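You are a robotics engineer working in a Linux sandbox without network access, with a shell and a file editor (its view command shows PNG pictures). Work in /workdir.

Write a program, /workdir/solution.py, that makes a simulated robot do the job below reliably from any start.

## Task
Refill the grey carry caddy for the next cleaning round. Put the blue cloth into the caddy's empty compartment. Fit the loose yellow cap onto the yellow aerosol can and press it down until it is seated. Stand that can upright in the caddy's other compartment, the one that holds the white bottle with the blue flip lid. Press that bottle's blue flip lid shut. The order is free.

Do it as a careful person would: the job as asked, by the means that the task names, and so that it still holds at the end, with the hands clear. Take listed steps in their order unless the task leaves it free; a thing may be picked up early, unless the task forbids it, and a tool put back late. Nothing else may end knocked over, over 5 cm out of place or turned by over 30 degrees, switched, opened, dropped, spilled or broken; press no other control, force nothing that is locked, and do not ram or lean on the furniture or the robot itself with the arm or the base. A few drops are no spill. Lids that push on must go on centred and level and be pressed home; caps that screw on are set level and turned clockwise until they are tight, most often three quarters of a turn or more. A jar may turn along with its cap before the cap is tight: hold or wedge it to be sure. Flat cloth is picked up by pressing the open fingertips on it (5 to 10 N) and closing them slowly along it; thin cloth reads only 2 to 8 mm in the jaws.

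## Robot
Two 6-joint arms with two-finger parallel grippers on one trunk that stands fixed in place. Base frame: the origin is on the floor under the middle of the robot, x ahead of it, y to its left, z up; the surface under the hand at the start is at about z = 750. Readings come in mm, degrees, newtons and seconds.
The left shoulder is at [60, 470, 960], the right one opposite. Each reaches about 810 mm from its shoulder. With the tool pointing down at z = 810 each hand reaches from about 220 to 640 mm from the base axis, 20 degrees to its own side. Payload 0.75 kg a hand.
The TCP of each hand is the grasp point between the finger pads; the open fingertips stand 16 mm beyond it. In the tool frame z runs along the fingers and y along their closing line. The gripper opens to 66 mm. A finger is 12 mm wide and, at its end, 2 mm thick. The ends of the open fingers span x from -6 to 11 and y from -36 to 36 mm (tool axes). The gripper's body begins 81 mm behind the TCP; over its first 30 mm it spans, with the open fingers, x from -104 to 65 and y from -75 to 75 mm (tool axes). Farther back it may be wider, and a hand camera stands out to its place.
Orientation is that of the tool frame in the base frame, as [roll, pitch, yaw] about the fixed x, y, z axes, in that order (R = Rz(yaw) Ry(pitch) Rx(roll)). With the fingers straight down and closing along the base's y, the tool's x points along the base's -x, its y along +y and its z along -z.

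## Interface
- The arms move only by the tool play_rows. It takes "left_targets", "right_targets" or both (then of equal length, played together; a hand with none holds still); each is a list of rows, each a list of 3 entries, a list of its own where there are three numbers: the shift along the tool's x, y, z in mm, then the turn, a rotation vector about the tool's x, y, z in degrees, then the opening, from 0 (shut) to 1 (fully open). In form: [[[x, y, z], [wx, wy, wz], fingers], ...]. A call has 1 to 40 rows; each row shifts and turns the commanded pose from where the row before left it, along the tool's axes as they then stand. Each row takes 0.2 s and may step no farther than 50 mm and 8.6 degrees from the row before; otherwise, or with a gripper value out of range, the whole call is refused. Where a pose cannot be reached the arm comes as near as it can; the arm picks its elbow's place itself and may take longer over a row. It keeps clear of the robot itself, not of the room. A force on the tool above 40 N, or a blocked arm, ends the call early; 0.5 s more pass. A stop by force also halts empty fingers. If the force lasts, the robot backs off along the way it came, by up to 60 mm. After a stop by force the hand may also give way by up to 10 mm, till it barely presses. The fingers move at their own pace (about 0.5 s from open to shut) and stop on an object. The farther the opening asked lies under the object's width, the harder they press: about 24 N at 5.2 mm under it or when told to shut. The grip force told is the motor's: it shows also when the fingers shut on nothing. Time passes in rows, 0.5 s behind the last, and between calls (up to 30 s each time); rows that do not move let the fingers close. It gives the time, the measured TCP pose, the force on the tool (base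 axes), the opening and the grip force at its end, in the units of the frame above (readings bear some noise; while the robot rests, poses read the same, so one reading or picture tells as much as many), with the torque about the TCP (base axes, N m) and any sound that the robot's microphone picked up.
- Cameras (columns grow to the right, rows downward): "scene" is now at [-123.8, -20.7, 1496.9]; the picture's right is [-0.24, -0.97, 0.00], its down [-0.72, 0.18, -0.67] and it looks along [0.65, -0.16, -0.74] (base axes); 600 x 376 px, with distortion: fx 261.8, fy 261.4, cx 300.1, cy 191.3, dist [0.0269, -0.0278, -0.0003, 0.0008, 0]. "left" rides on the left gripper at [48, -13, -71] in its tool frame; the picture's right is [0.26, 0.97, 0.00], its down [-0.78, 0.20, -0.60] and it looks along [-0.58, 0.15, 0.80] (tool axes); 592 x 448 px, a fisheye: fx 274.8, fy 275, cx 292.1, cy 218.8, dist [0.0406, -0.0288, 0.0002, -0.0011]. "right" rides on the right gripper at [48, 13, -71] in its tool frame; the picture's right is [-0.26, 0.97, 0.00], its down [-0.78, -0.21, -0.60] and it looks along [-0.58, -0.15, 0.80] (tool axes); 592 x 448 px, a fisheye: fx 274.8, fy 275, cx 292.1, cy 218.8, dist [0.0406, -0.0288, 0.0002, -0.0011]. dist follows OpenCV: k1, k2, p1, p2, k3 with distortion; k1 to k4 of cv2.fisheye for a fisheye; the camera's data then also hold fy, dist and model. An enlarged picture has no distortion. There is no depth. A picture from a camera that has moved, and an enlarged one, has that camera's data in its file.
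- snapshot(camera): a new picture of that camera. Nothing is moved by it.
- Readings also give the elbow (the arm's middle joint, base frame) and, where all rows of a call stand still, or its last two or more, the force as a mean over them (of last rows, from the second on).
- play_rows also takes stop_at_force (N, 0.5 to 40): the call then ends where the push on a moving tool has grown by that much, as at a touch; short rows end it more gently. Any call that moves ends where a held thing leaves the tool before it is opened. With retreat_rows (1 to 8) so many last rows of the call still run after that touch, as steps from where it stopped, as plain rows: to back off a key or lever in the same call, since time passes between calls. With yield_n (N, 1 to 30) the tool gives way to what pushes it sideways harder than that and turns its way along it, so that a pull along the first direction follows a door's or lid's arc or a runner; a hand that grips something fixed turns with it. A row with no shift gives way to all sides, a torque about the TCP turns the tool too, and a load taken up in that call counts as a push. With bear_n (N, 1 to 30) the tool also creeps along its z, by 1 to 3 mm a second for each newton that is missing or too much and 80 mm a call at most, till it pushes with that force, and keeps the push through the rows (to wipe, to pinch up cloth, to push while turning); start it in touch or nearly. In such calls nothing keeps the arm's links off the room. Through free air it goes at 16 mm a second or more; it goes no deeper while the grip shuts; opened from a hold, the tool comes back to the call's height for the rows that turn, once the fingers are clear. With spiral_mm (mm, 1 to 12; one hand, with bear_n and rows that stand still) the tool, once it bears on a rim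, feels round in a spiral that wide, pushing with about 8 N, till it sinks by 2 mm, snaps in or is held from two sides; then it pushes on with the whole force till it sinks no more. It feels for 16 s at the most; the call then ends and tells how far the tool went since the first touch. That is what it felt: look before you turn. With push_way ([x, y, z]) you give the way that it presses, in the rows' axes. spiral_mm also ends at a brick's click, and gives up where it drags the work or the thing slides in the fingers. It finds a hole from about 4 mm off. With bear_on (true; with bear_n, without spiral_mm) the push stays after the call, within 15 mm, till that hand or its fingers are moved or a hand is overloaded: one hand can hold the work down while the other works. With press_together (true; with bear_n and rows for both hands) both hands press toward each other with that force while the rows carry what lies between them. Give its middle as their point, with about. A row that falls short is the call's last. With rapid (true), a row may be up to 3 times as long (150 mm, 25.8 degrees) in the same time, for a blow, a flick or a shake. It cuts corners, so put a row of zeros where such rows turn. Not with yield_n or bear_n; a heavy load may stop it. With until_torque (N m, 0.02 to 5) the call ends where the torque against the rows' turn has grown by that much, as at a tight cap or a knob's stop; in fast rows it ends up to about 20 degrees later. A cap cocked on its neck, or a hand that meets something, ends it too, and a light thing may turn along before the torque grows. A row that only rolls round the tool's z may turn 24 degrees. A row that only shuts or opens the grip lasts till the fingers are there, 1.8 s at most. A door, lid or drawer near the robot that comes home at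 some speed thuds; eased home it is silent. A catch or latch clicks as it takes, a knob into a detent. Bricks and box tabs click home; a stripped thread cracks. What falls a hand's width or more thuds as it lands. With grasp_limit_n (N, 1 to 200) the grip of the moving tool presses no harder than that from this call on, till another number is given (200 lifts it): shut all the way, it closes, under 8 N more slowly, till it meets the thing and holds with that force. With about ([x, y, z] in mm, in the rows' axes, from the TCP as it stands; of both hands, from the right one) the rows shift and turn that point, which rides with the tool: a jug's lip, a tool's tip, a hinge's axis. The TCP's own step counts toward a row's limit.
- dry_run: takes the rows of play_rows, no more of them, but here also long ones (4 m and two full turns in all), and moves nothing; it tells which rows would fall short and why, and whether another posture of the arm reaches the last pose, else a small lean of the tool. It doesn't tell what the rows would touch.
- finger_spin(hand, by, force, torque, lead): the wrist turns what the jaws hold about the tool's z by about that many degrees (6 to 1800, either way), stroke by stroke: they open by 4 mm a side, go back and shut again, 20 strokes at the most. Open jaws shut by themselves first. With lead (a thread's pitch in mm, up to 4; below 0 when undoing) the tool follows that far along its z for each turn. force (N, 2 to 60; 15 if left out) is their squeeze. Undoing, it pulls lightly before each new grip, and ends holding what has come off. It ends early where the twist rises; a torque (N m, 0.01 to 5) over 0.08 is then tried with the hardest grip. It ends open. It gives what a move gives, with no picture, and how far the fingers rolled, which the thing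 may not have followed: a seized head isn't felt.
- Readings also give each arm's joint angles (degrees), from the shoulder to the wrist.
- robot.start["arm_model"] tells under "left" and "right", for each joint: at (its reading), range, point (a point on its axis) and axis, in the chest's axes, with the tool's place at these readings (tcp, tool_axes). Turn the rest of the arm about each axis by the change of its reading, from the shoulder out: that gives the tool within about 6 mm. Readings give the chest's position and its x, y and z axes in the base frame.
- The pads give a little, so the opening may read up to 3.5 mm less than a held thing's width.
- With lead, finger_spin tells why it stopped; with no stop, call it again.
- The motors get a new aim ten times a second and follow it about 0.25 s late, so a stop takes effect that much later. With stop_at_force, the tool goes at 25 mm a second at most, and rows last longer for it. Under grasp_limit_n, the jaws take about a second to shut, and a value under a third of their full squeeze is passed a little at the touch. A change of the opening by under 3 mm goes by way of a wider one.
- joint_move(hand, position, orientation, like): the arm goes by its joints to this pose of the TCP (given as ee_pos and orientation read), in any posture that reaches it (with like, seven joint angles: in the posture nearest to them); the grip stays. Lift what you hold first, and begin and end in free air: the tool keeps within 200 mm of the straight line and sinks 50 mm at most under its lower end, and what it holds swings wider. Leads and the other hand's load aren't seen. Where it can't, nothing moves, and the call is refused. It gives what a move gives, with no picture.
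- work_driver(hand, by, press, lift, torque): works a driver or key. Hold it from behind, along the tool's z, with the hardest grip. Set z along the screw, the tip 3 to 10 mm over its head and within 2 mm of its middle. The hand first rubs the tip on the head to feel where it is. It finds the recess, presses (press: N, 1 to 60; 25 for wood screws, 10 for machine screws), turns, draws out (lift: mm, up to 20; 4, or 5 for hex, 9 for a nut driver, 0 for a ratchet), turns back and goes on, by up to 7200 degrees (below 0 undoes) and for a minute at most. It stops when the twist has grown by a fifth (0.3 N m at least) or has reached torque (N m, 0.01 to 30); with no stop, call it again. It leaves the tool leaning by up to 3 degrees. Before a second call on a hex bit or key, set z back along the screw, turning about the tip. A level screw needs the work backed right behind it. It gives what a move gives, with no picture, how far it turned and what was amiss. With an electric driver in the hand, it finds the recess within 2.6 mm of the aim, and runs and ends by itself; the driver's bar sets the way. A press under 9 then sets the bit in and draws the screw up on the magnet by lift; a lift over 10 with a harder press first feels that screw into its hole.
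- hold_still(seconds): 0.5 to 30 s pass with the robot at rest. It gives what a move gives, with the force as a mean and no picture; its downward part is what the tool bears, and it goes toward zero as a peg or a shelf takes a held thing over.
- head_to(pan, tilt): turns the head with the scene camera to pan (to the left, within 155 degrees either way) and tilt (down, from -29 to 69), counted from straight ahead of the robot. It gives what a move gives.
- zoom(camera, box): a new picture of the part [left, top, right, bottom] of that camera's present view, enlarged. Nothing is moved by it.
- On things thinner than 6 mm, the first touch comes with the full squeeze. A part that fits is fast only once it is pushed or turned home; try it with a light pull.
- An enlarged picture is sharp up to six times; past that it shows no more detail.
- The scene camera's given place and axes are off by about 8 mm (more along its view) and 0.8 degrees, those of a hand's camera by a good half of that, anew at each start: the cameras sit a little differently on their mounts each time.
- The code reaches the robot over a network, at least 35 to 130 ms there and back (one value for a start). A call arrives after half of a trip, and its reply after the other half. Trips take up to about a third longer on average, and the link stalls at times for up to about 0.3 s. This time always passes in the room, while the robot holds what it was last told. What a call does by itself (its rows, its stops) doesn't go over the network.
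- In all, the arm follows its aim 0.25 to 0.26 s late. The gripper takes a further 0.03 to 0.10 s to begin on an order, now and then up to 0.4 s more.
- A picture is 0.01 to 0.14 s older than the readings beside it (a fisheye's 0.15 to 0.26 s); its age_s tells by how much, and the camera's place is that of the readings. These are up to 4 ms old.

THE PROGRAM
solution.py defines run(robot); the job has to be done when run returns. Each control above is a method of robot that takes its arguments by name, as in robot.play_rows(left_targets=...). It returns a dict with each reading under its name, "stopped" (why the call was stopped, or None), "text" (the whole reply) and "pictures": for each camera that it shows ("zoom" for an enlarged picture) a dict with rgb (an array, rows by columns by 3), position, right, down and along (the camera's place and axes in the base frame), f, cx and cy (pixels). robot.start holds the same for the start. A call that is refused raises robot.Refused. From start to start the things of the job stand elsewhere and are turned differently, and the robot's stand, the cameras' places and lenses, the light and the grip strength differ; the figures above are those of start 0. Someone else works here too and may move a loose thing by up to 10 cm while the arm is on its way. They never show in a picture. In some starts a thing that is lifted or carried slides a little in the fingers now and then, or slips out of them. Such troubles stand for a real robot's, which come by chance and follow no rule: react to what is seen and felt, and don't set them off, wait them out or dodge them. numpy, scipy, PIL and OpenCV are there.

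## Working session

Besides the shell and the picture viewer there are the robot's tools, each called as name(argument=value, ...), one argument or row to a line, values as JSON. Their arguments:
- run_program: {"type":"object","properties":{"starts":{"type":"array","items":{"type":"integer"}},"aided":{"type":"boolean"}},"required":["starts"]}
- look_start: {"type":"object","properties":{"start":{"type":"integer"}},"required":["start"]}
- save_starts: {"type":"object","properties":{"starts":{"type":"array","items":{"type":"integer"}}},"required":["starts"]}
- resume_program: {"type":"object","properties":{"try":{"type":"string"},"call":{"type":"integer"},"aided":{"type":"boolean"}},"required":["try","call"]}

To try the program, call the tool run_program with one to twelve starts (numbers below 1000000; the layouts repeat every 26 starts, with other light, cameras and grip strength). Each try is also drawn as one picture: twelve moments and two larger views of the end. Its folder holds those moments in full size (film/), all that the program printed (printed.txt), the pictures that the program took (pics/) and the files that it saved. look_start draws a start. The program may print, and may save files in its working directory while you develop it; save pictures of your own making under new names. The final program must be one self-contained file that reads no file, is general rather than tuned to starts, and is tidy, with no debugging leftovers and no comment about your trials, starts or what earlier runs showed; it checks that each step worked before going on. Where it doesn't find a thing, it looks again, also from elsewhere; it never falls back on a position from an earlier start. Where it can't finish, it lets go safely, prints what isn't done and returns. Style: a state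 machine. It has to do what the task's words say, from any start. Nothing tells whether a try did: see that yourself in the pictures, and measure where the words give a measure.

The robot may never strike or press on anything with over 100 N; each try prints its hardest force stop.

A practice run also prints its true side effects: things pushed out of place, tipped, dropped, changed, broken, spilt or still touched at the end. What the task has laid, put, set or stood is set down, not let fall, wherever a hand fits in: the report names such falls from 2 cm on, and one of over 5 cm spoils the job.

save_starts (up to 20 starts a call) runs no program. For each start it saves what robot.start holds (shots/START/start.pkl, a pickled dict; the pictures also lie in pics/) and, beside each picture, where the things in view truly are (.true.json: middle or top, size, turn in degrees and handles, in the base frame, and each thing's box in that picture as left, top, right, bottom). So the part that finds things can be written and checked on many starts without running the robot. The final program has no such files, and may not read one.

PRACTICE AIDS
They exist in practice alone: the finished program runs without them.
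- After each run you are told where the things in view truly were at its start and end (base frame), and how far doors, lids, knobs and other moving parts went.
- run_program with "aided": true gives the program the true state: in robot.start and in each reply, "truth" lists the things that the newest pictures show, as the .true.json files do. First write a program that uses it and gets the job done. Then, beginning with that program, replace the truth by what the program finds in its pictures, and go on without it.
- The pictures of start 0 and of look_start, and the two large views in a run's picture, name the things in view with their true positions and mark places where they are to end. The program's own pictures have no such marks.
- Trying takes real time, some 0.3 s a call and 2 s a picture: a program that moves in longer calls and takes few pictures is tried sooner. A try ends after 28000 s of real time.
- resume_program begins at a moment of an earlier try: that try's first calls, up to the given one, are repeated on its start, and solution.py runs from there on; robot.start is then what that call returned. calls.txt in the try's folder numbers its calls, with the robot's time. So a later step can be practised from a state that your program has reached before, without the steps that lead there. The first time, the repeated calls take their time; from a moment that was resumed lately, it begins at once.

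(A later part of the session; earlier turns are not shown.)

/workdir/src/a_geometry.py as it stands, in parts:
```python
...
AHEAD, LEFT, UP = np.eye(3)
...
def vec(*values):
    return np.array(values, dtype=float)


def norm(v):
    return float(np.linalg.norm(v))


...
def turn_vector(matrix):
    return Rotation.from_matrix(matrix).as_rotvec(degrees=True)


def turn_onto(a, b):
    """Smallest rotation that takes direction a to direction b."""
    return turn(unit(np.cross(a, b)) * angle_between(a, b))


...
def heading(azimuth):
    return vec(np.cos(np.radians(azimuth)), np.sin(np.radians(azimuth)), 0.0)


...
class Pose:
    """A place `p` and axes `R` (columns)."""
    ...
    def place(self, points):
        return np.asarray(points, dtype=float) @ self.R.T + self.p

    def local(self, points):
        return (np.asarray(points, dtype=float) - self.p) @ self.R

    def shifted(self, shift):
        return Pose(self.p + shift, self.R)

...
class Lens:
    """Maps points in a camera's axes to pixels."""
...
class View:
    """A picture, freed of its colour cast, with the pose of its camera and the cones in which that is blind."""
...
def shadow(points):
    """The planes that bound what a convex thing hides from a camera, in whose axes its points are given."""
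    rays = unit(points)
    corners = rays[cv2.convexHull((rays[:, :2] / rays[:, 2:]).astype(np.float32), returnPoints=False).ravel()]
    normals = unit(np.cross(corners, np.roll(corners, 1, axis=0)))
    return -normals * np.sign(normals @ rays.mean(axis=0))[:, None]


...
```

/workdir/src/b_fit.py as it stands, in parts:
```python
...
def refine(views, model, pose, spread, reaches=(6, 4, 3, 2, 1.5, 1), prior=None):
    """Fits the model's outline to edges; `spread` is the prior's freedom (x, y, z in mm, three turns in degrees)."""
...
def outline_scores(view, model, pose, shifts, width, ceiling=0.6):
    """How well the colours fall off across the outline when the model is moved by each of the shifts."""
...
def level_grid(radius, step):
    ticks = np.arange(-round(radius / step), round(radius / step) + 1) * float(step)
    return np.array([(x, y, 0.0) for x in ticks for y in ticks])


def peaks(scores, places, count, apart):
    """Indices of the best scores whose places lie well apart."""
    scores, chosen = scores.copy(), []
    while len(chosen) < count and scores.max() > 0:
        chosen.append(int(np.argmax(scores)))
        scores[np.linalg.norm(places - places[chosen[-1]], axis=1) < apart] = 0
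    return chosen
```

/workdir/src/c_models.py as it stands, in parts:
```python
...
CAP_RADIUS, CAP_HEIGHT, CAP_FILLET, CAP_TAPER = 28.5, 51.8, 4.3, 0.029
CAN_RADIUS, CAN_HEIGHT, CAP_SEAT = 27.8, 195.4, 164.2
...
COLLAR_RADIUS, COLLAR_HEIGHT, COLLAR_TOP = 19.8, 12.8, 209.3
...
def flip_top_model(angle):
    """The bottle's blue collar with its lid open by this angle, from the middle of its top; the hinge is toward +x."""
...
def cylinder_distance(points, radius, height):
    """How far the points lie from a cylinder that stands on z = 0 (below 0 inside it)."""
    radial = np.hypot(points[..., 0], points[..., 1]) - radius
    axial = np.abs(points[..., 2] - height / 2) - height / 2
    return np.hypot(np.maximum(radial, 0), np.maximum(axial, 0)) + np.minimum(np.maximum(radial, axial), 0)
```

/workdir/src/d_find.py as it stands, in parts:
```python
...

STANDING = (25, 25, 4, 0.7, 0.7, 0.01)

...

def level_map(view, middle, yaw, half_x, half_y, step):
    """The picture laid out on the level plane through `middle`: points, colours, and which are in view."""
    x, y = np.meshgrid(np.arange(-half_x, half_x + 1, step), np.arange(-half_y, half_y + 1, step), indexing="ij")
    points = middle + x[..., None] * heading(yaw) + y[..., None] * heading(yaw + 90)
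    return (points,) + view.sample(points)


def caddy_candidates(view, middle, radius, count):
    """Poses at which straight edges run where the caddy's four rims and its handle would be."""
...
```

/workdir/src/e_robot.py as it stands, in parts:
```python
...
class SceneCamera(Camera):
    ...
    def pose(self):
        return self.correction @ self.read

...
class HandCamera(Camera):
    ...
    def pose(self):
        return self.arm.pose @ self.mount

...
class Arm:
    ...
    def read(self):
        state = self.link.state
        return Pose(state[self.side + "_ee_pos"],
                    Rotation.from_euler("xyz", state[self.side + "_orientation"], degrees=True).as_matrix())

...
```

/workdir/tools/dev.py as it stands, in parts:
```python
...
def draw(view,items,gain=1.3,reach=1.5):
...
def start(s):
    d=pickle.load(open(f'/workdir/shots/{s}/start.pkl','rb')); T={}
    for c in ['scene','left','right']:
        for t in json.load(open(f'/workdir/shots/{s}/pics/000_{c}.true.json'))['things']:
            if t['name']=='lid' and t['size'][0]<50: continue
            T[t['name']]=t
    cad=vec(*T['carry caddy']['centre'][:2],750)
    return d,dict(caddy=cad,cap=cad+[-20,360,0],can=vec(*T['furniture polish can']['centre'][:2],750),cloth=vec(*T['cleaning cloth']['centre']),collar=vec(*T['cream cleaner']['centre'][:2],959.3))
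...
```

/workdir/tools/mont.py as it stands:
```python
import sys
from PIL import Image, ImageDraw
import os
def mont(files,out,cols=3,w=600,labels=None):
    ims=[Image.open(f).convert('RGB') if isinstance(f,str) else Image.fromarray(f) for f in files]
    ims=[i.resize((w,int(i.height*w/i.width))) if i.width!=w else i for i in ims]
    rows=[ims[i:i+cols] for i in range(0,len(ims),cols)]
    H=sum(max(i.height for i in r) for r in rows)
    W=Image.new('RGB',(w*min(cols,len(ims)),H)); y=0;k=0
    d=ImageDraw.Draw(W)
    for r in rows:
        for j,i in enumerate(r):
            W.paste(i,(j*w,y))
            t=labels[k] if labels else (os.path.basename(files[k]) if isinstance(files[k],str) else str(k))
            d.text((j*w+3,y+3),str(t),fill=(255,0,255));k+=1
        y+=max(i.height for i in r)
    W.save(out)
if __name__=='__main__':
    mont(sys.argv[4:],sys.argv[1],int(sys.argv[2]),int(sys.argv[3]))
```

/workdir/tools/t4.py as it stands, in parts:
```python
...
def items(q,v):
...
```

run_program(
  starts=[4,8,12,14,18,21,22,25],
  aided=true,
)

```text
start 4: the program ran to its end; ended at 9 s after 11 calls; force stops 0; side effects: none; picture: runs/010_start4/film.png
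truly, at the start (base frame, mm): cleaning cloth middle [370.0, -502.0, 753.0], its own corners [[233.0, -382.0, 753.0], [250.0, -638.0, 753.0], [507.0, -622.0, 754.0], [490.0, -365.0, 755.0]], 100% lying open; caddy top [381.0, -140.0, 755.0], turned -90.0 degrees; furniture polish can middle [275.0, 162.0, 847.0], turned -24.0 degrees; cream cleaner flip lid middle [532.0, -251.0, 977.0], turned to 120.0 degrees (shut 0.0, open 150.0); cream cleaner middle [498.0, -250.0, 857.0], turned -90.0 degrees; carry caddy middle [440.0, -140.0, 856.0], turned -90.0 degrees
truly, at the end (base frame, mm): cleaning cloth middle [370.0, -502.0, 753.0], its own corners [[233.0, -382.0, 753.0], [250.0, -638.0, 753.0], [507.0, -622.0, 754.0], [490.0, -365.0, 755.0]], 100% lying open; caddy top [381.0, -140.0, 755.0], turned -90.0 degrees; furniture polish can middle [275.0, 162.0, 847.0], turned -24.0 degrees; cream cleaner flip lid middle [532.0, -251.0, 977.0], turned to 120.0 degrees (shut 0.0, open 150.0); lid middle [420.0, 220.0, 776.0], turned -90.0 degrees
truly, parts that move: cream cleaner flip lid turns from 0 (shut) to 150 (open) degrees: 120 at the start, 120 to 120 on the way, 120 at the end

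start 8: the program ran to its end; ended at 11 s after 11 calls; force stops 0; side effects: none; picture: runs/010_start8/film.png
truly, at the start (base frame, mm): cleaning cloth middle [370.0, -452.0, 753.0], its own corners [[232.0, -332.0, 753.0], [249.0, -588.0, 753.0], [507.0, -572.0, 754.0], [490.0, -315.0, 755.0]], 100% lying open; caddy top [381.0, -90.0, 755.0], turned -90.0 degrees; furniture polish can middle [260.0, 201.0, 847.0], turned -56.0 degrees; cream cleaner flip lid middle [532.0, -201.0, 977.0], turned to 120.0 degrees (shut 0.0, open 150.0); cream cleaner middle [498.0, -200.0, 857.0], turned -90.0 degrees; carry caddy middle [440.0, -90.0, 856.0], turned -90.0 degrees; lid middle [420.0, 270.0, 776.0], turned -90.0 degrees
truly, at the end (base frame, mm): cleaning cloth middle [370.0, -452.0, 753.0], its own corners [[232.0, -332.0, 753.0], [249.0, -588.0, 753.0], [507.0, -572.0, 754.0], [490.0, -315.0, 755.0]], 100% lying open; caddy top [381.0, -90.0, 755.0], turned -90.0 degrees; furniture polish can middle [260.0, 201.0, 847.0], turned -56.0 degrees; cream cleaner flip lid middle [532.0, -201.0, 977.0], turned to 120.0 degrees (shut 0.0, open 150.0); lid middle [420.0, 270.0, 776.0], turned -90.0 degrees
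truly, parts that move: cream cleaner flip lid turns from 0 (shut) to 150 (open) degrees: 120 at the start, 120 to 120 on the way, 120 at the end

start 12: the program ran to its end; ended at 11 s after 11 calls; force stops 0; side effects: none; picture: runs/010_start12/film.png
truly, at the start (base frame, mm): cleaning cloth middle [320.0, -502.0, 753.0], its own corners [[182.0, -382.0, 753.0], [199.0, -638.0, 753.0], [457.0, -622.0, 754.0], [440.0, -365.0, 755.0]], 100% lying open; caddy top [331.0, -140.0, 755.0], turned -90.0 degrees; furniture polish can middle [281.0, 232.0, 847.0], turned -38.0 degrees; cream cleaner flip lid middle [482.0, -251.0, 977.0], turned to 120.0 degrees (shut 0.0, open 150.0); cream cleaner middle [448.0, -250.0, 857.0], turned -90.0 degrees; carry caddy middle [390.0, -140.0, 856.0], turned -90.0 degrees; lid middle [370.0, 220.0, 776.0], turned -90.0 degrees; spare bin bag middle [508.0, 75.0, 761.0]
truly, at the end (base frame, mm): cleaning cloth middle [320.0, -502.0, 753.0], its own corners [[182.0, -382.0, 753.0], [199.0, -638.0, 753.0], [457.0, -622.0, 754.0], [440.0, -365.0, 755.0]], 100% lying open; caddy top [331.0, -140.0, 755.0], turned -90.0 degrees; furniture polish can middle [281.0, 232.0, 847.0], turned -38.0 degrees; cream cleaner flip lid middle [482.0, -251.0, 977.0], turned to 120.0 degrees (shut 0.0, open 150.0); lid middle [370.0, 220.0, 776.0], turned -90.0 degrees; cream cleaner middle [448.0, -250.0, 857.0], turned -90.0 degrees
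truly, parts that move: cream cleaner flip lid turns from 0 (shut) to 150 (open) degrees: 120 at the start, 120 to 120 on the way, 120 at the end

start 14: the program ran to its end; ended at 12 s after 11 calls; force stops 0; side effects: none; picture: runs/010_start14/film.png
truly, at the start (base frame, mm): cleaning cloth middle [320.0, -402.0, 753.0], its own corners [[182.0, -282.0, 753.0], [199.0, -538.0, 753.0], [457.0, -522.0, 754.0], [440.0, -265.0, 755.0]], 100% lying open; caddy top [331.0, -40.0, 755.0], turned -90.0 degrees; furniture polish can middle [260.0, 230.0, 847.0], turned -84.0 degrees; cream cleaner flip lid middle [482.0, -151.0, 977.0], turned to 120.0 degrees (shut 0.0, open 150.0); cream cleaner middle [448.0, -150.0, 857.0], turned -90.0 degrees; carry caddy middle [390.0, -40.0, 856.0], turned -90.0 degrees; lid middle [370.0, 320.0, 776.0], turned -90.0 degrees
truly, at the end (base frame, mm): cleaning cloth middle [320.0, -402.0, 753.0], its own corners [[182.0, -282.0, 753.0], [199.0, -538.0, 753.0], [457.0, -522.0, 754.0], [440.0, -265.0, 755.0]], 100% lying open; caddy top [331.0, -40.0, 755.0], turned -90.0 degrees; furniture polish can middle [260.0, 230.0, 847.0], turned -84.0 degrees; cream cleaner flip lid middle [482.0, -151.0, 977.0], turned to 120.0 degrees (shut 0.0, open 150.0); lid middle [370.0, 320.0, 776.0], turned -90.0 degrees
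truly, parts that move: cream cleaner flip lid turns from 0 (shut) to 150 (open) degrees: 120 at the start, 120 to 120 on the way, 120 at the end

start 18: the program ran to its end; ended at 11 s after 11 calls; force stops 0; side effects: none; picture: runs/010_start18/film.png
truly, at the start (base frame, mm): cleaning cloth middle [320.0, -402.0, 753.0], its own corners [[183.0, -282.0, 753.0], [200.0, -538.0, 753.0], [457.0, -522.0, 754.0], [440.0, -265.0, 755.0]], 100% lying open; caddy top [331.0, -40.0, 755.0], turned -90.0 degrees; furniture polish can middle [334.0, 236.0, 847.0], turned 19.0 degrees; cream cleaner flip lid middle [482.0, -151.0, 977.0], turned to 120.0 degrees (shut 0.0, open 150.0); cream cleaner middle [448.0, -150.0, 857.0], turned -90.0 degrees; carry caddy middle [390.0, -40.0, 856.0], turned -90.0 degrees; lid middle [370.0, 320.0, 776.0], turned -90.0 degrees
truly, at the end (base frame, mm): cleaning cloth middle [320.0, -402.0, 753.0], its own corners [[183.0, -282.0, 753.0], [200.0, -538.0, 753.0], [457.0, -522.0, 754.0], [440.0, -265.0, 755.0]], 100% lying open; caddy top [331.0, -40.0, 755.0], turned -90.0 degrees; furniture polish can middle [334.0, 236.0, 847.0], turned 19.0 degrees; cream cleaner flip lid middle [482.0, -151.0, 977.0], turned to 120.0 degrees (shut 0.0, open 150.0); lid middle [370.0, 320.0, 776.0], turned -90.0 degrees
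truly, parts that move: cream cleaner flip lid turns from 0 (shut) to 150 (open) degrees: 120 at the start, 120 to 120 on the way, 120 at the end

start 21: the program ran to its end; ended at 8 s after 11 calls; force stops 0; side effects: none; picture: runs/010_start21/film.png
truly, at the start (base frame, mm): cleaning cloth middle [320.0, -452.0, 753.0], its own corners [[183.0, -332.0, 753.0], [200.0, -588.0, 753.0], [457.0, -572.0, 754.0], [440.0, -315.0, 755.0]], 100% lying open; caddy top [331.0, -90.0, 755.0], turned -90.0 degrees; furniture polish can middle [348.0, 177.0, 847.0], turned -104.0 degrees; cream cleaner flip lid middle [482.0, -201.0, 977.0], turned to 120.0 degrees (shut 0.0, open 150.0); cream cleaner middle [448.0, -200.0, 857.0], turned -90.0 degrees; carry caddy middle [390.0, -90.0, 856.0], turned -90.0 degrees; lid middle [370.0, 270.0, 776.0], turned -90.0 degrees
truly, at the end (base frame, mm): cleaning cloth middle [320.0, -452.0, 753.0], its own corners [[183.0, -332.0, 753.0], [200.0, -588.0, 753.0], [457.0, -572.0, 754.0], [440.0, -315.0, 755.0]], 100% lying open; caddy top [331.0, -90.0, 755.0], turned -90.0 degrees; furniture polish can middle [348.0, 177.0, 847.0], turned -104.0 degrees; cream cleaner flip lid middle [482.0, -201.0, 977.0], turned to 120.0 degrees (shut 0.0, open 150.0); lid middle [370.0, 270.0, 776.0], turned -90.0 degrees
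truly, parts that move: cream cleaner flip lid turns from 0 (shut) to 150 (open) degrees: 120 at the start, 120 to 120 on the way, 120 at the end

start 22: the program ran to its end; ended at 12 s after 11 calls; force stops 0; side effects: none; picture: runs/010_start22/film.png
truly, at the start (base frame, mm): cleaning cloth middle [320.0, -402.0, 753.0], its own corners [[183.0, -282.0, 753.0], [200.0, -538.0, 753.0], [457.0, -522.0, 754.0], [440.0, -265.0, 755.0]], 100% lying open; caddy top [332.0, -40.0, 755.0], turned -90.0 degrees; furniture polish can middle [384.0, 242.0, 847.0], turned -12.0 degrees; cream cleaner flip lid middle [482.0, -151.0, 977.0], turned to 120.0 degrees (shut 0.0, open 150.0); cream cleaner middle [449.0, -151.0, 857.0], turned -90.0 degrees; carry caddy middle [390.0, -40.0, 856.0], turned -90.0 degrees; lid middle [370.0, 320.0, 776.0], turned -90.0 degrees
truly, at the end (base frame, mm): cleaning cloth middle [320.0, -402.0, 753.0], its own corners [[183.0, -282.0, 753.0], [200.0, -538.0, 753.0], [457.0, -522.0, 754.0], [440.0, -265.0, 755.0]], 100% lying open; caddy top [332.0, -40.0, 755.0], turned -90.0 degrees; furniture polish can middle [384.0, 242.0, 847.0], turned -12.0 degrees; cream cleaner flip lid middle [482.0, -151.0, 977.0], turned to 120.0 degrees (shut 0.0, open 150.0); lid middle [370.0, 320.0, 776.0], turned -90.0 degrees
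truly, parts that move: cream cleaner flip lid turns from 0 (shut) to 150 (open) degrees: 120 at the start, 120 to 120 on the way, 120 at the end

start 25: the program ran to its end; ended at 9 s after 11 calls; force stops 0; side effects: none; picture: runs/010_start25/film.png
truly, at the start (base frame, mm): cleaning cloth middle [320.0, -502.0, 753.0], its own corners [[182.0, -382.0, 753.0], [199.0, -638.0, 753.0], [457.0, -622.0, 754.0], [440.0, -365.0, 755.0]], 100% lying open; caddy top [331.0, -140.0, 755.0], turned -90.0 degrees; furniture polish can middle [231.0, 268.0, 847.0], turned -179.0 degrees; caddy top [448.0, -140.0, 755.0], turned -90.0 degrees; cream cleaner flip lid middle [482.0, -251.0, 977.0], turned to 120.0 degrees (shut 0.0, open 150.0); cream cleaner middle [448.0, -250.0, 857.0], turned -90.0 degrees; carry caddy middle [390.0, -140.0, 856.0], turned -90.0 degrees; paper cup middle [570.0, -80.0, 806.0], turned -90.0 degrees
truly, at the end (base frame, mm): cleaning cloth middle [320.0, -502.0, 753.0], its own corners [[182.0, -382.0, 753.0], [199.0, -638.0, 753.0], [457.0, -622.0, 754.0], [440.0, -365.0, 755.0]], 100% lying open; caddy top [331.0, -140.0, 755.0], turned -90.0 degrees; furniture polish can middle [231.0, 268.0, 847.0], turned -179.0 degrees; cream cleaner flip lid middle [482.0, -251.0, 977.0], turned to 120.0 degrees (shut 0.0, open 150.0); lid middle [370.0, 220.0, 776.0], turned -90.0 degrees; cream cleaner middle [448.0, -250.0, 857.0], turned -90.0 degrees
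truly, parts that move: cream cleaner flip lid turns from 0 (shut) to 150 (open) degrees: 120 at the start, 120 to 120 on the way, 120 at the end
```

```bash
cd /workdir && python3 - <<'EOF'
s=open('src/d_find.py').read()
a=s.index('STANDING ='); b=s.index('def level_map')
s=s[:a]+'''LEVEL = (25, 25, 4, 0.7, 0.7, 0.01)
LEANING = (25, 25, 12, 3.5, 3.5, 0.01)
COARSE = (9, 7, 5, 4, 3, 2)


class Shape:
    """A thing's outline model, the cylinder that holds it, and the support at which a fit counts as found."""

    def __init__(self, name, model, radius, low, high, support):
        self.name, self.model, self.radius, self.low, self.high, self.support = name, model, radius, low, high, support

    def extent(self, pose, margin=0.0):
        rim = np.array([heading(a) for a in range(0, 360, 20)]) * (self.radius + margin)
        return pose.place(np.concatenate([rim + UP * self.low, rim + UP * self.high, [UP * (self.high + min(margin, 12))]]))

    def obstacle(self, pose):
        return lambda points: cylinder_distance(pose.local(points) - UP * self.low, self.radius, self.high - self.low)


CAP = Shape("cap", cap_model, CAP_RADIUS, 0, CAP_HEIGHT, 0.6)
CAN = Shape("can", can_model, CAN_RADIUS, 0, CAN_HEIGHT, 0.55)
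CAPPED_CAN = Shape("capped can", capped_can_model, CAP_RADIUS, 0, CAP_SEAT + CAP_HEIGHT, 0.55)
SEATED_CAP = Shape("seated cap", seated_cap_model, CAP_RADIUS, CAP_SEAT, CAP_SEAT + CAP_HEIGHT, 0.55)
CADDY = Shape("caddy", caddy_model, 215, 90, 150, 0.42)


def flip_top(angle):
    return Shape("bottle's flip top", flip_top_model(angle), 45, -COLLAR_HEIGHT, 45, 0.55)


def candidates(view, model, middle, radius, count, step=4.0, width=3.0, tile=40.0):
    """The likeliest poses of the model within `radius` of `middle`, at that height and turned like it."""
    places, scores = [], []
    tile = min(tile, radius)
    for centre in level_grid(radius - tile, 2 * tile):
        shifts = level_grid(tile, step)
        places.append(middle.p + centre + shifts)
        scores.append(outline_scores(view, model, middle.shifted(centre), shifts, width))
    places, scores = np.concatenate(places), np.concatenate(scores)
    return [Pose(places[i], middle.R) for i in peaks(scores, places, count, 10.0)]


def ranked_fits(view, model, guesses, spread):
    """The distinct fits that grow from these guesses, the best first."""
    fits = sorted((refine([view], model, guess, spread, COARSE) for guess in guesses), key=lambda fit: -fit.support)
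    return [fit for i, fit in enumerate(fits) if all(norm(fit.pose.p - better.pose.p) > 6 for better in fits[:i])]


'''+s[b:]
open('src/d_find.py','w').write(s)
EOF
cat >> tools/dev.py <<'EOF'
def unpack(d):
    w=View.__new__(View); w.__dict__.update(d); w.lens=Lens.__new__(Lens); w.lens.__dict__.update(d['lens']); w.pose=Pose(*d['pose']); w.rgb=d['rgb'].astype(np.float32); return w
EOF
cat > tools/t8.py <<'EOF'
exec(open('/workdir/tools/dev.py').read())
ims=[]
for s in (4,8,12,14,18,21,22,25):
    V=pickle.load(open(f'/workdir/runs/010_start{s}/views.pkl','rb')); cal=V.pop('calibL'); V={k:unpack(v) for k,v in V.items()}; d,T=start(s)
    t0=time.time()
    fs=ranked_fits(V['caddy'],caddy_model,caddy_candidates(V['whole'],vec(400,-50,750),170,5),(25,25,4,.7,.7,4)); f=refine([V['caddy']],caddy_model,fs[0].pose,(25,25,12,1,1,4),(4,3,2,1.5,1.5,1))
    print(s,'cal',cal,'caddy',[round(x.support,2) for x in fs],'%.2f'%f.support,f.pose.p-T['caddy'],turn_vector(f.pose.R),'t %.1f'%(time.time()-t0))
    fix=turn_onto(f.pose.axis,UP); C=Pose((f.pose.p[0],f.pose.p[1],750),fix)@Pose(-f.pose.p); cad=C@f.pose
    for k in ('whole','left','top','caddy'): V[k].pose=C@V[k].pose
    off=(cad.p-T['caddy'])
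    for k,sp in (('left',LEVEL),('survey',LEANING)):
        it=[]; V[k].blind=list(V[k].blind)
        for sh,nm in ((CAN,'can'),(CAP,'cap'),(CAPPED_CAN,'can')):
            t0=time.time(); fs=ranked_fits(V[k],sh.model,candidates(V[k],sh.model,Pose((360,220,750)),200,8),sp)
            print('   ',k,sh.name,[('%.2f/%.2f'%(x.support,x.visible),np.round(x.pose.p-T[nm]-(off if k=='left' else 0)).astype(int).tolist()) for x in fs[:3]],'t %.1f'%(time.time()-t0))
            if sh is CAN: keep=V[k].blind; V[k].blind=keep+[shadow(V[k].pose.local(sh.extent(fs[0].pose)))]
            if sh is CAP: V[k].blind=keep
            if sh is not CAPPED_CAN: it.append((sh.model,fs[0].pose))
        ims.append(draw(V[k],it))
    out=[]
    for a in (0,60,90,120):
        m=flip_top_model(a); fs=ranked_fits(V['top'],m,candidates(V['top'],m,Pose(cad.place((58,-110,209.3)),cad.R),40,3),(25,25,4,.7,.7,15)); out.append((a,'%.2f'%fs[0].support,np.round(cad.local(fs[0].pose.p)).tolist(),round(fs[0].pose.yaw)))
    print('   ',out)
mont(ims,'/workdir/view/a.png',4,400)
EOF
python3 tools/t8.py
```

```text
4 cal True caddy [np.float64(0.81)] 0.80 [-1.67 -0.05 -2.19] [-0.14 -0.07 -0.21] t 0.6
    left can [('0.56/1.00', [3, 2, -1]), ('0.23/1.00', [11, 6, 0]), ('0.21/1.00', [-20, -7, -1])] t 0.4
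    left cap [('1.00/0.33', [1, 0, 0]), ('0.17/0.58', [26, 10, 0]), ('0.10/0.70', [39, 15, 0])] t 0.4
    left capped can [('0.37/1.00', [3, 2, 0]), ('0.29/1.00', [12, 6, -1]), ('0.28/1.00', [23, 15, 1])] t 0.3
    survey can [('0.53/0.64', [18, 22, -10]), ('0.28/0.54', [123, -52, 2]), ('0.27/0.76', [9, 31, -2])] t 0.9
    survey cap [('0.74/1.00', [21, 22, -5]), ('0.29/1.00', [35, 14, 2])] t 0.7
    survey capped can [('0.51/0.58', [-75, 244, 0]), ('0.45/0.69', [-76, 223, 0]), ('0.42/0.66', [17, 22, -6])] t 0.8
    [(0, '0.57', [49.0, -107.0, 209.0], 0), (60, '0.55', [59.0, -111.0, 209.0], 14), (90, '0.63', [58.0, -110.0, 210.0], 6), (120, '0.83', [59.0, -111.0, 209.0], -1)]
8 cal True caddy [np.float64(0.49), np.float64(0.24), np.float64(0.22)] 0.56 [ 0.77 13.57 16.26] [ 0.51 -0.06 -0.14] t 0.5
    left can [('0.61/1.00', [-5, 5, 1]), ('0.37/1.00', [-23, -6, 0]), ('0.22/1.00', [-33, -16, 0])] t 0.3
    left cap [('0.74/0.52', [-1, 5, 0]), ('0.26/0.73', [24, 18, 0]), ('0.24/0.68', [18, 15, 0])] t 0.5
    left capped can [('0.44/1.00', [-4, 4, 0]), ('0.29/1.00', [20, 17, 1]), ('0.26/1.00', [26, 20, 0])] t 0.3
    survey can [('0.57/0.88', [-5, -1, -9]), ('0.20/1.00', [147, 84, -2]), ('0.20/1.00', [227, 12, -4])] t 0.9
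    survey cap [('0.77/1.00', [-10, 14, -7]), ('0.37/1.00', [2, 9, 1]), ('0.21/1.00', [-22, 22, 2])] t 0.8
    survey capped can [('0.49/0.76', [-5, -1, -4]), ('0.30/0.76', [3, -3, -4]), ('0.29/0.46', [20, -49, 0])] t 0.8
    [(0, '0.59', [48.0, -114.0, 210.0], 0), (60, '0.56', [55.0, -116.0, 212.0], 19), (90, '0.62', [56.0, -116.0, 212.0], 2), (120, '0.88', [53.0, -115.0, 214.0], -1)]
12 cal True caddy [np.float64(0.81)] 0.82 [ 3.55  3.49 -1.01] [ 0.42 -0.51  0.46] t 0.5
    left can [('0.58/1.00', [-1, 0, -1]), ('0.28/1.00', [-21, -13, -1]), ('0.26/1.00', [2, -5, 0])] t 0.3
    left cap [('0.70/0.59', [-2, 1, 0]), ('0.23/0.60', [23, 11, 0]), ('0.10/0.56', [-35, -11, 0])] t 0.5
    left capped can [('0.42/1.00', [-1, 0, 0]), ('0.25/1.00', [32, 15, -1]), ('0.20/1.00', [-41, -33, 0])] t 0.3
    survey can [('0.62/0.86', [20, -4, -9]), ('0.34/0.42', [57, -81, -4]), ('0.24/0.70', [46, -41, -3])] t 1.0
    survey cap [('0.80/0.84', [17, 0, -3]), ('0.36/1.00', [28, -8, 4]), ('0.28/0.68', [5, 5, 1])] t 0.7
    survey capped can [('0.49/0.88', [19, -3, -2]), ('0.27/0.78', [22, -19, -1]), ('0.26/0.61', [34, -57, 2])] t 0.8
    [(0, '0.57', [50.0, -107.0, 208.0], 0), (60, '0.56', [59.0, -111.0, 209.0], 16), (90, '0.63', [60.0, -111.0, 209.0], 8), (120, '0.87', [59.0, -111.0, 210.0], 0)]
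14 cal True caddy [np.float64(0.79)] 0.79 [-10.71   2.17   6.51] [-0.02  0.04  0.2 ] t 0.5
    left can [('0.68/1.00', [2, 1, -2]), ('0.30/1.00', [-19, -14, 0]), ('0.28/1.00', [-2, 7, 0])] t 0.3
    left cap [('0.73/0.23', [-1, -1, 0]), ('0.32/0.16', [-22, -16, 0]), ('0.13/0.53', [25, 17, 0])] t 0.4
    left capped can [('0.26/1.00', [23, 16, 0]), ('0.25/1.00', [-2, 7, 0]), ('0.18/1.00', [-18, -2, 0])] t 0.3
    survey can [('0.60/0.90', [15, 3, -9]), ('0.31/0.80', [14, 5, 8]), ('0.16/1.00', [207, 12, 2])] t 0.9
    survey cap [('0.66/1.00', [15, 7, -5]), ('0.27/1.00', [23, 6, 3]), ('0.10/1.00', [3, 12, 1])] t 0.7
    survey capped can [('0.42/0.88', [11, 9, -2]), ('0.27/0.74', [14, -6, 3]), ('0.21/0.48', [32, -32, 1])] t 0.8
    [(0, '0.54', [50.0, -108.0, 209.0], 0), (60, '0.58', [60.0, -111.0, 209.0], 19), (90, '0.64', [60.0, -111.0, 209.0], 6), (120, '0.95', [60.0, -111.0, 209.0], 0)]
18 cal True caddy [np.float64(0.76)] 0.76 [ -3.86 -16.13  -1.35] [-0.32 -0.14 -0.35] t 0.5
    left can [('0.65/1.00', [4, 1, -1]), ('0.34/1.00', [-21, -12, -1]), ('0.27/1.00', [2, 8, 0])] t 0.3
    left cap [('0.80/0.63', [4, 0, -1]), ('0.19/0.59', [-22, -20, 0]), ('0.17/0.63', [19, 9, 0])] t 0.4
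    left capped can [('0.43/1.00', [3, 1, 1]), ('0.27/1.00', [25, 14, 1]), ('0.21/1.00', [-70, 24, 0])] t 0.3
    survey can [('0.66/1.00', [-20, -14, -2]), ('0.29/1.00', [37, -59, -3]), ('0.24/0.64', [18, -80, 0])] t 0.9
    survey cap [('0.86/1.00', [-11, -17, -5]), ('0.29/1.00', [-3, -20, 1]), ('0.12/1.00', [-31, -1, 0])] t 0.7
    survey capped can [('0.46/0.85', [-18, -16, 7]), ('0.30/0.77', [-8, -35, -1]), ('0.23/0.78', [-13, -26, -1])] t 0.8
    [(0, '0.54', [50.0, -108.0, 209.0], 0), (60, '0.52', [60.0, -111.0, 208.0], 19), (90, '0.63', [60.0, -111.0, 209.0], 6), (120, '0.87', [60.0, -111.0, 209.0], -1)]
21 cal True caddy [np.float64(0.49), np.float64(0.35)] 0.46 [10.16  0.5  10.46] [ 0.61 -1.11 -0.57] t 0.5
    left can [('0.61/1.00', [-3, 8, 3]), ('0.38/1.00', [-24, 1, -1]), ('0.19/1.00', [84, -23, 0])] t 0.3
    left cap [('0.73/1.00', [-3, 11, 1]), ('0.33/1.00', [15, 21, 0]), ('0.19/1.00', [-20, 2, 0])] t 0.3
    left capped can [('0.44/1.00', [-3, 8, 1]), ('0.30/1.00', [-24, 1, -1]), ('0.22/1.00', [-66, -20, 0])] t 0.3
    survey can [('0.24/0.68', [-36, 32, 1]), ('0.19/1.00', [6, 65, -4]), ('0.17/0.55', [-27, 21, -1])] t 0.9
    survey cap [('0.73/0.70', [-16, -28, -4]), ('0.38/0.71', [-5, -34, 0]), ('0.08/0.89', [2, -38, -1])] t 0.6
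    survey capped can [('0.48/0.52', [-19, -29, 0]), ('0.43/0.48', [-6, -42, 0]), ('0.13/1.00', [-31, 108, 0])] t 0.8
    [(0, '0.61', [52.0, -112.0, 210.0], -1), (60, '0.38', [59.0, -115.0, 211.0], 17), (90, '0.49', [61.0, -115.0, 211.0], 6), (120, '0.70', [54.0, -113.0, 216.0], -1)]
22 cal True caddy [np.float64(0.71)] 0.73 [-1.64 -0.91  0.6 ] [ 0.82 -0.1  -0.3 ] t 0.5
    left can [('0.56/1.00', [4, 1, -1]), ('0.35/1.00', [-22, -11, -1]), ('0.14/1.00', [-121, -94, 0])] t 0.3
    left cap [('0.81/1.00', [3, 1, -2]), ('0.26/1.00', [13, 8, 0]), ('0.21/1.00', [22, 13, 0])] t 0.3
    left capped can [('0.40/1.00', [4, 1, 0]), ('0.21/1.00', [-73, -30, 0]), ('0.21/1.00', [-76, -58, 0])] t 0.2
    survey can [('0.62/1.00', [18, -4, 4]), ('0.61/1.00', [10, -1, 6]), ('0.19/1.00', [69, -59, 2])] t 0.8
    survey cap [('0.53/1.00', [14, -1, 3]), ('0.49/1.00', [20, -2, -3]), ('0.22/1.00', [28, -5, 1])] t 0.6
    survey capped can [('0.34/1.00', [20, -6, -2]), ('0.31/1.00', [11, -2, 3]), ('0.22/0.70', [42, -110, 1])] t 0.7
    [(0, '0.54', [50.0, -108.0, 209.0], 0), (60, '0.56', [60.0, -111.0, 209.0], 17), (90, '0.60', [59.0, -111.0, 209.0], 5), (120, '0.89', [59.0, -111.0, 209.0], -1)]
25 cal True caddy [np.float64(0.8)] 0.79 [  8.35 -16.62   4.79] [-0.53 -0.41 -0.01] t 0.4
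    left can [('0.61/1.00', [3, 1, -2]), ('0.28/1.00', [-20, -13, 0]), ('0.16/1.00', [203, -196, 0])] t 0.3
    left cap [('0.63/1.00', [2, 0, -2]), ('0.21/1.00', [26, 10, 0]), ('0.14/1.00', [42, 17, 0])] t 0.3
    left capped can [('0.37/1.00', [3, 1, 0]), ('0.33/1.00', [22, 17, 0]), ('0.28/1.00', [10, 9, -1])] t 0.2
    survey can [('0.56/1.00', [9, -4, -9]), ('0.16/0.83', [145, -115, -1]), ('0.14/1.00', [225, -155, 0])] t 0.9
    survey cap [('0.68/1.00', [9, -15, -5]), ('0.27/1.00', [17, -23, 1]), ('0.10/1.00', [36, -35, 0])] t 0.6
    survey capped can [('0.27/1.00', [9, -6, -2]), ('0.23/1.00', [-1, -38, -1]), ('0.21/1.00', [162, -76, 1])] t 0.8
    [(0, '0.54', [50.0, -107.0, 209.0], 0), (60, '0.54', [59.0, -111.0, 209.0], 16), (90, '0.64', [60.0, -111.0, 209.0], 7), (120, '0.83', [59.0, -111.0, 210.0], -1)]
```

```bash
cd /workdir && cat > tools/t9.py <<'EOF'
exec(open('/workdir/tools/dev.py').read())
ims=[]
for s in (8,21,4):
    V=pickle.load(open(f'/workdir/runs/010_start{s}/views.pkl','rb')); cal=V.pop('calibL'); V={k:unpack(v) for k,v in V.items()}; d,T=start(s)
    fs=ranked_fits(V['caddy'],caddy_model,caddy_candidates(V['whole'],vec(400,-50,750),170,5),(25,25,4,.7,.7,4)); f=refine([V['caddy']],caddy_model,fs[0].pose,(25,25,12,1,1,4),(4,3,2,1.5,1.5,1))
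    ims.append(draw(V['caddy'],[(caddy_model,f.pose)]))
    fs=ranked_fits(V['survey'],can_model,candidates(V['survey'],can_model,Pose((360,220,750)),200,8),LEANING)
    ims.append(draw(V['survey'],[(can_model,fs[0].pose)]))
mont(ims[0::2]+ims[1::2],'/workdir/view/a.png',3,600)
EOF
python3 tools/t9.py
```

```text
(no output)
```

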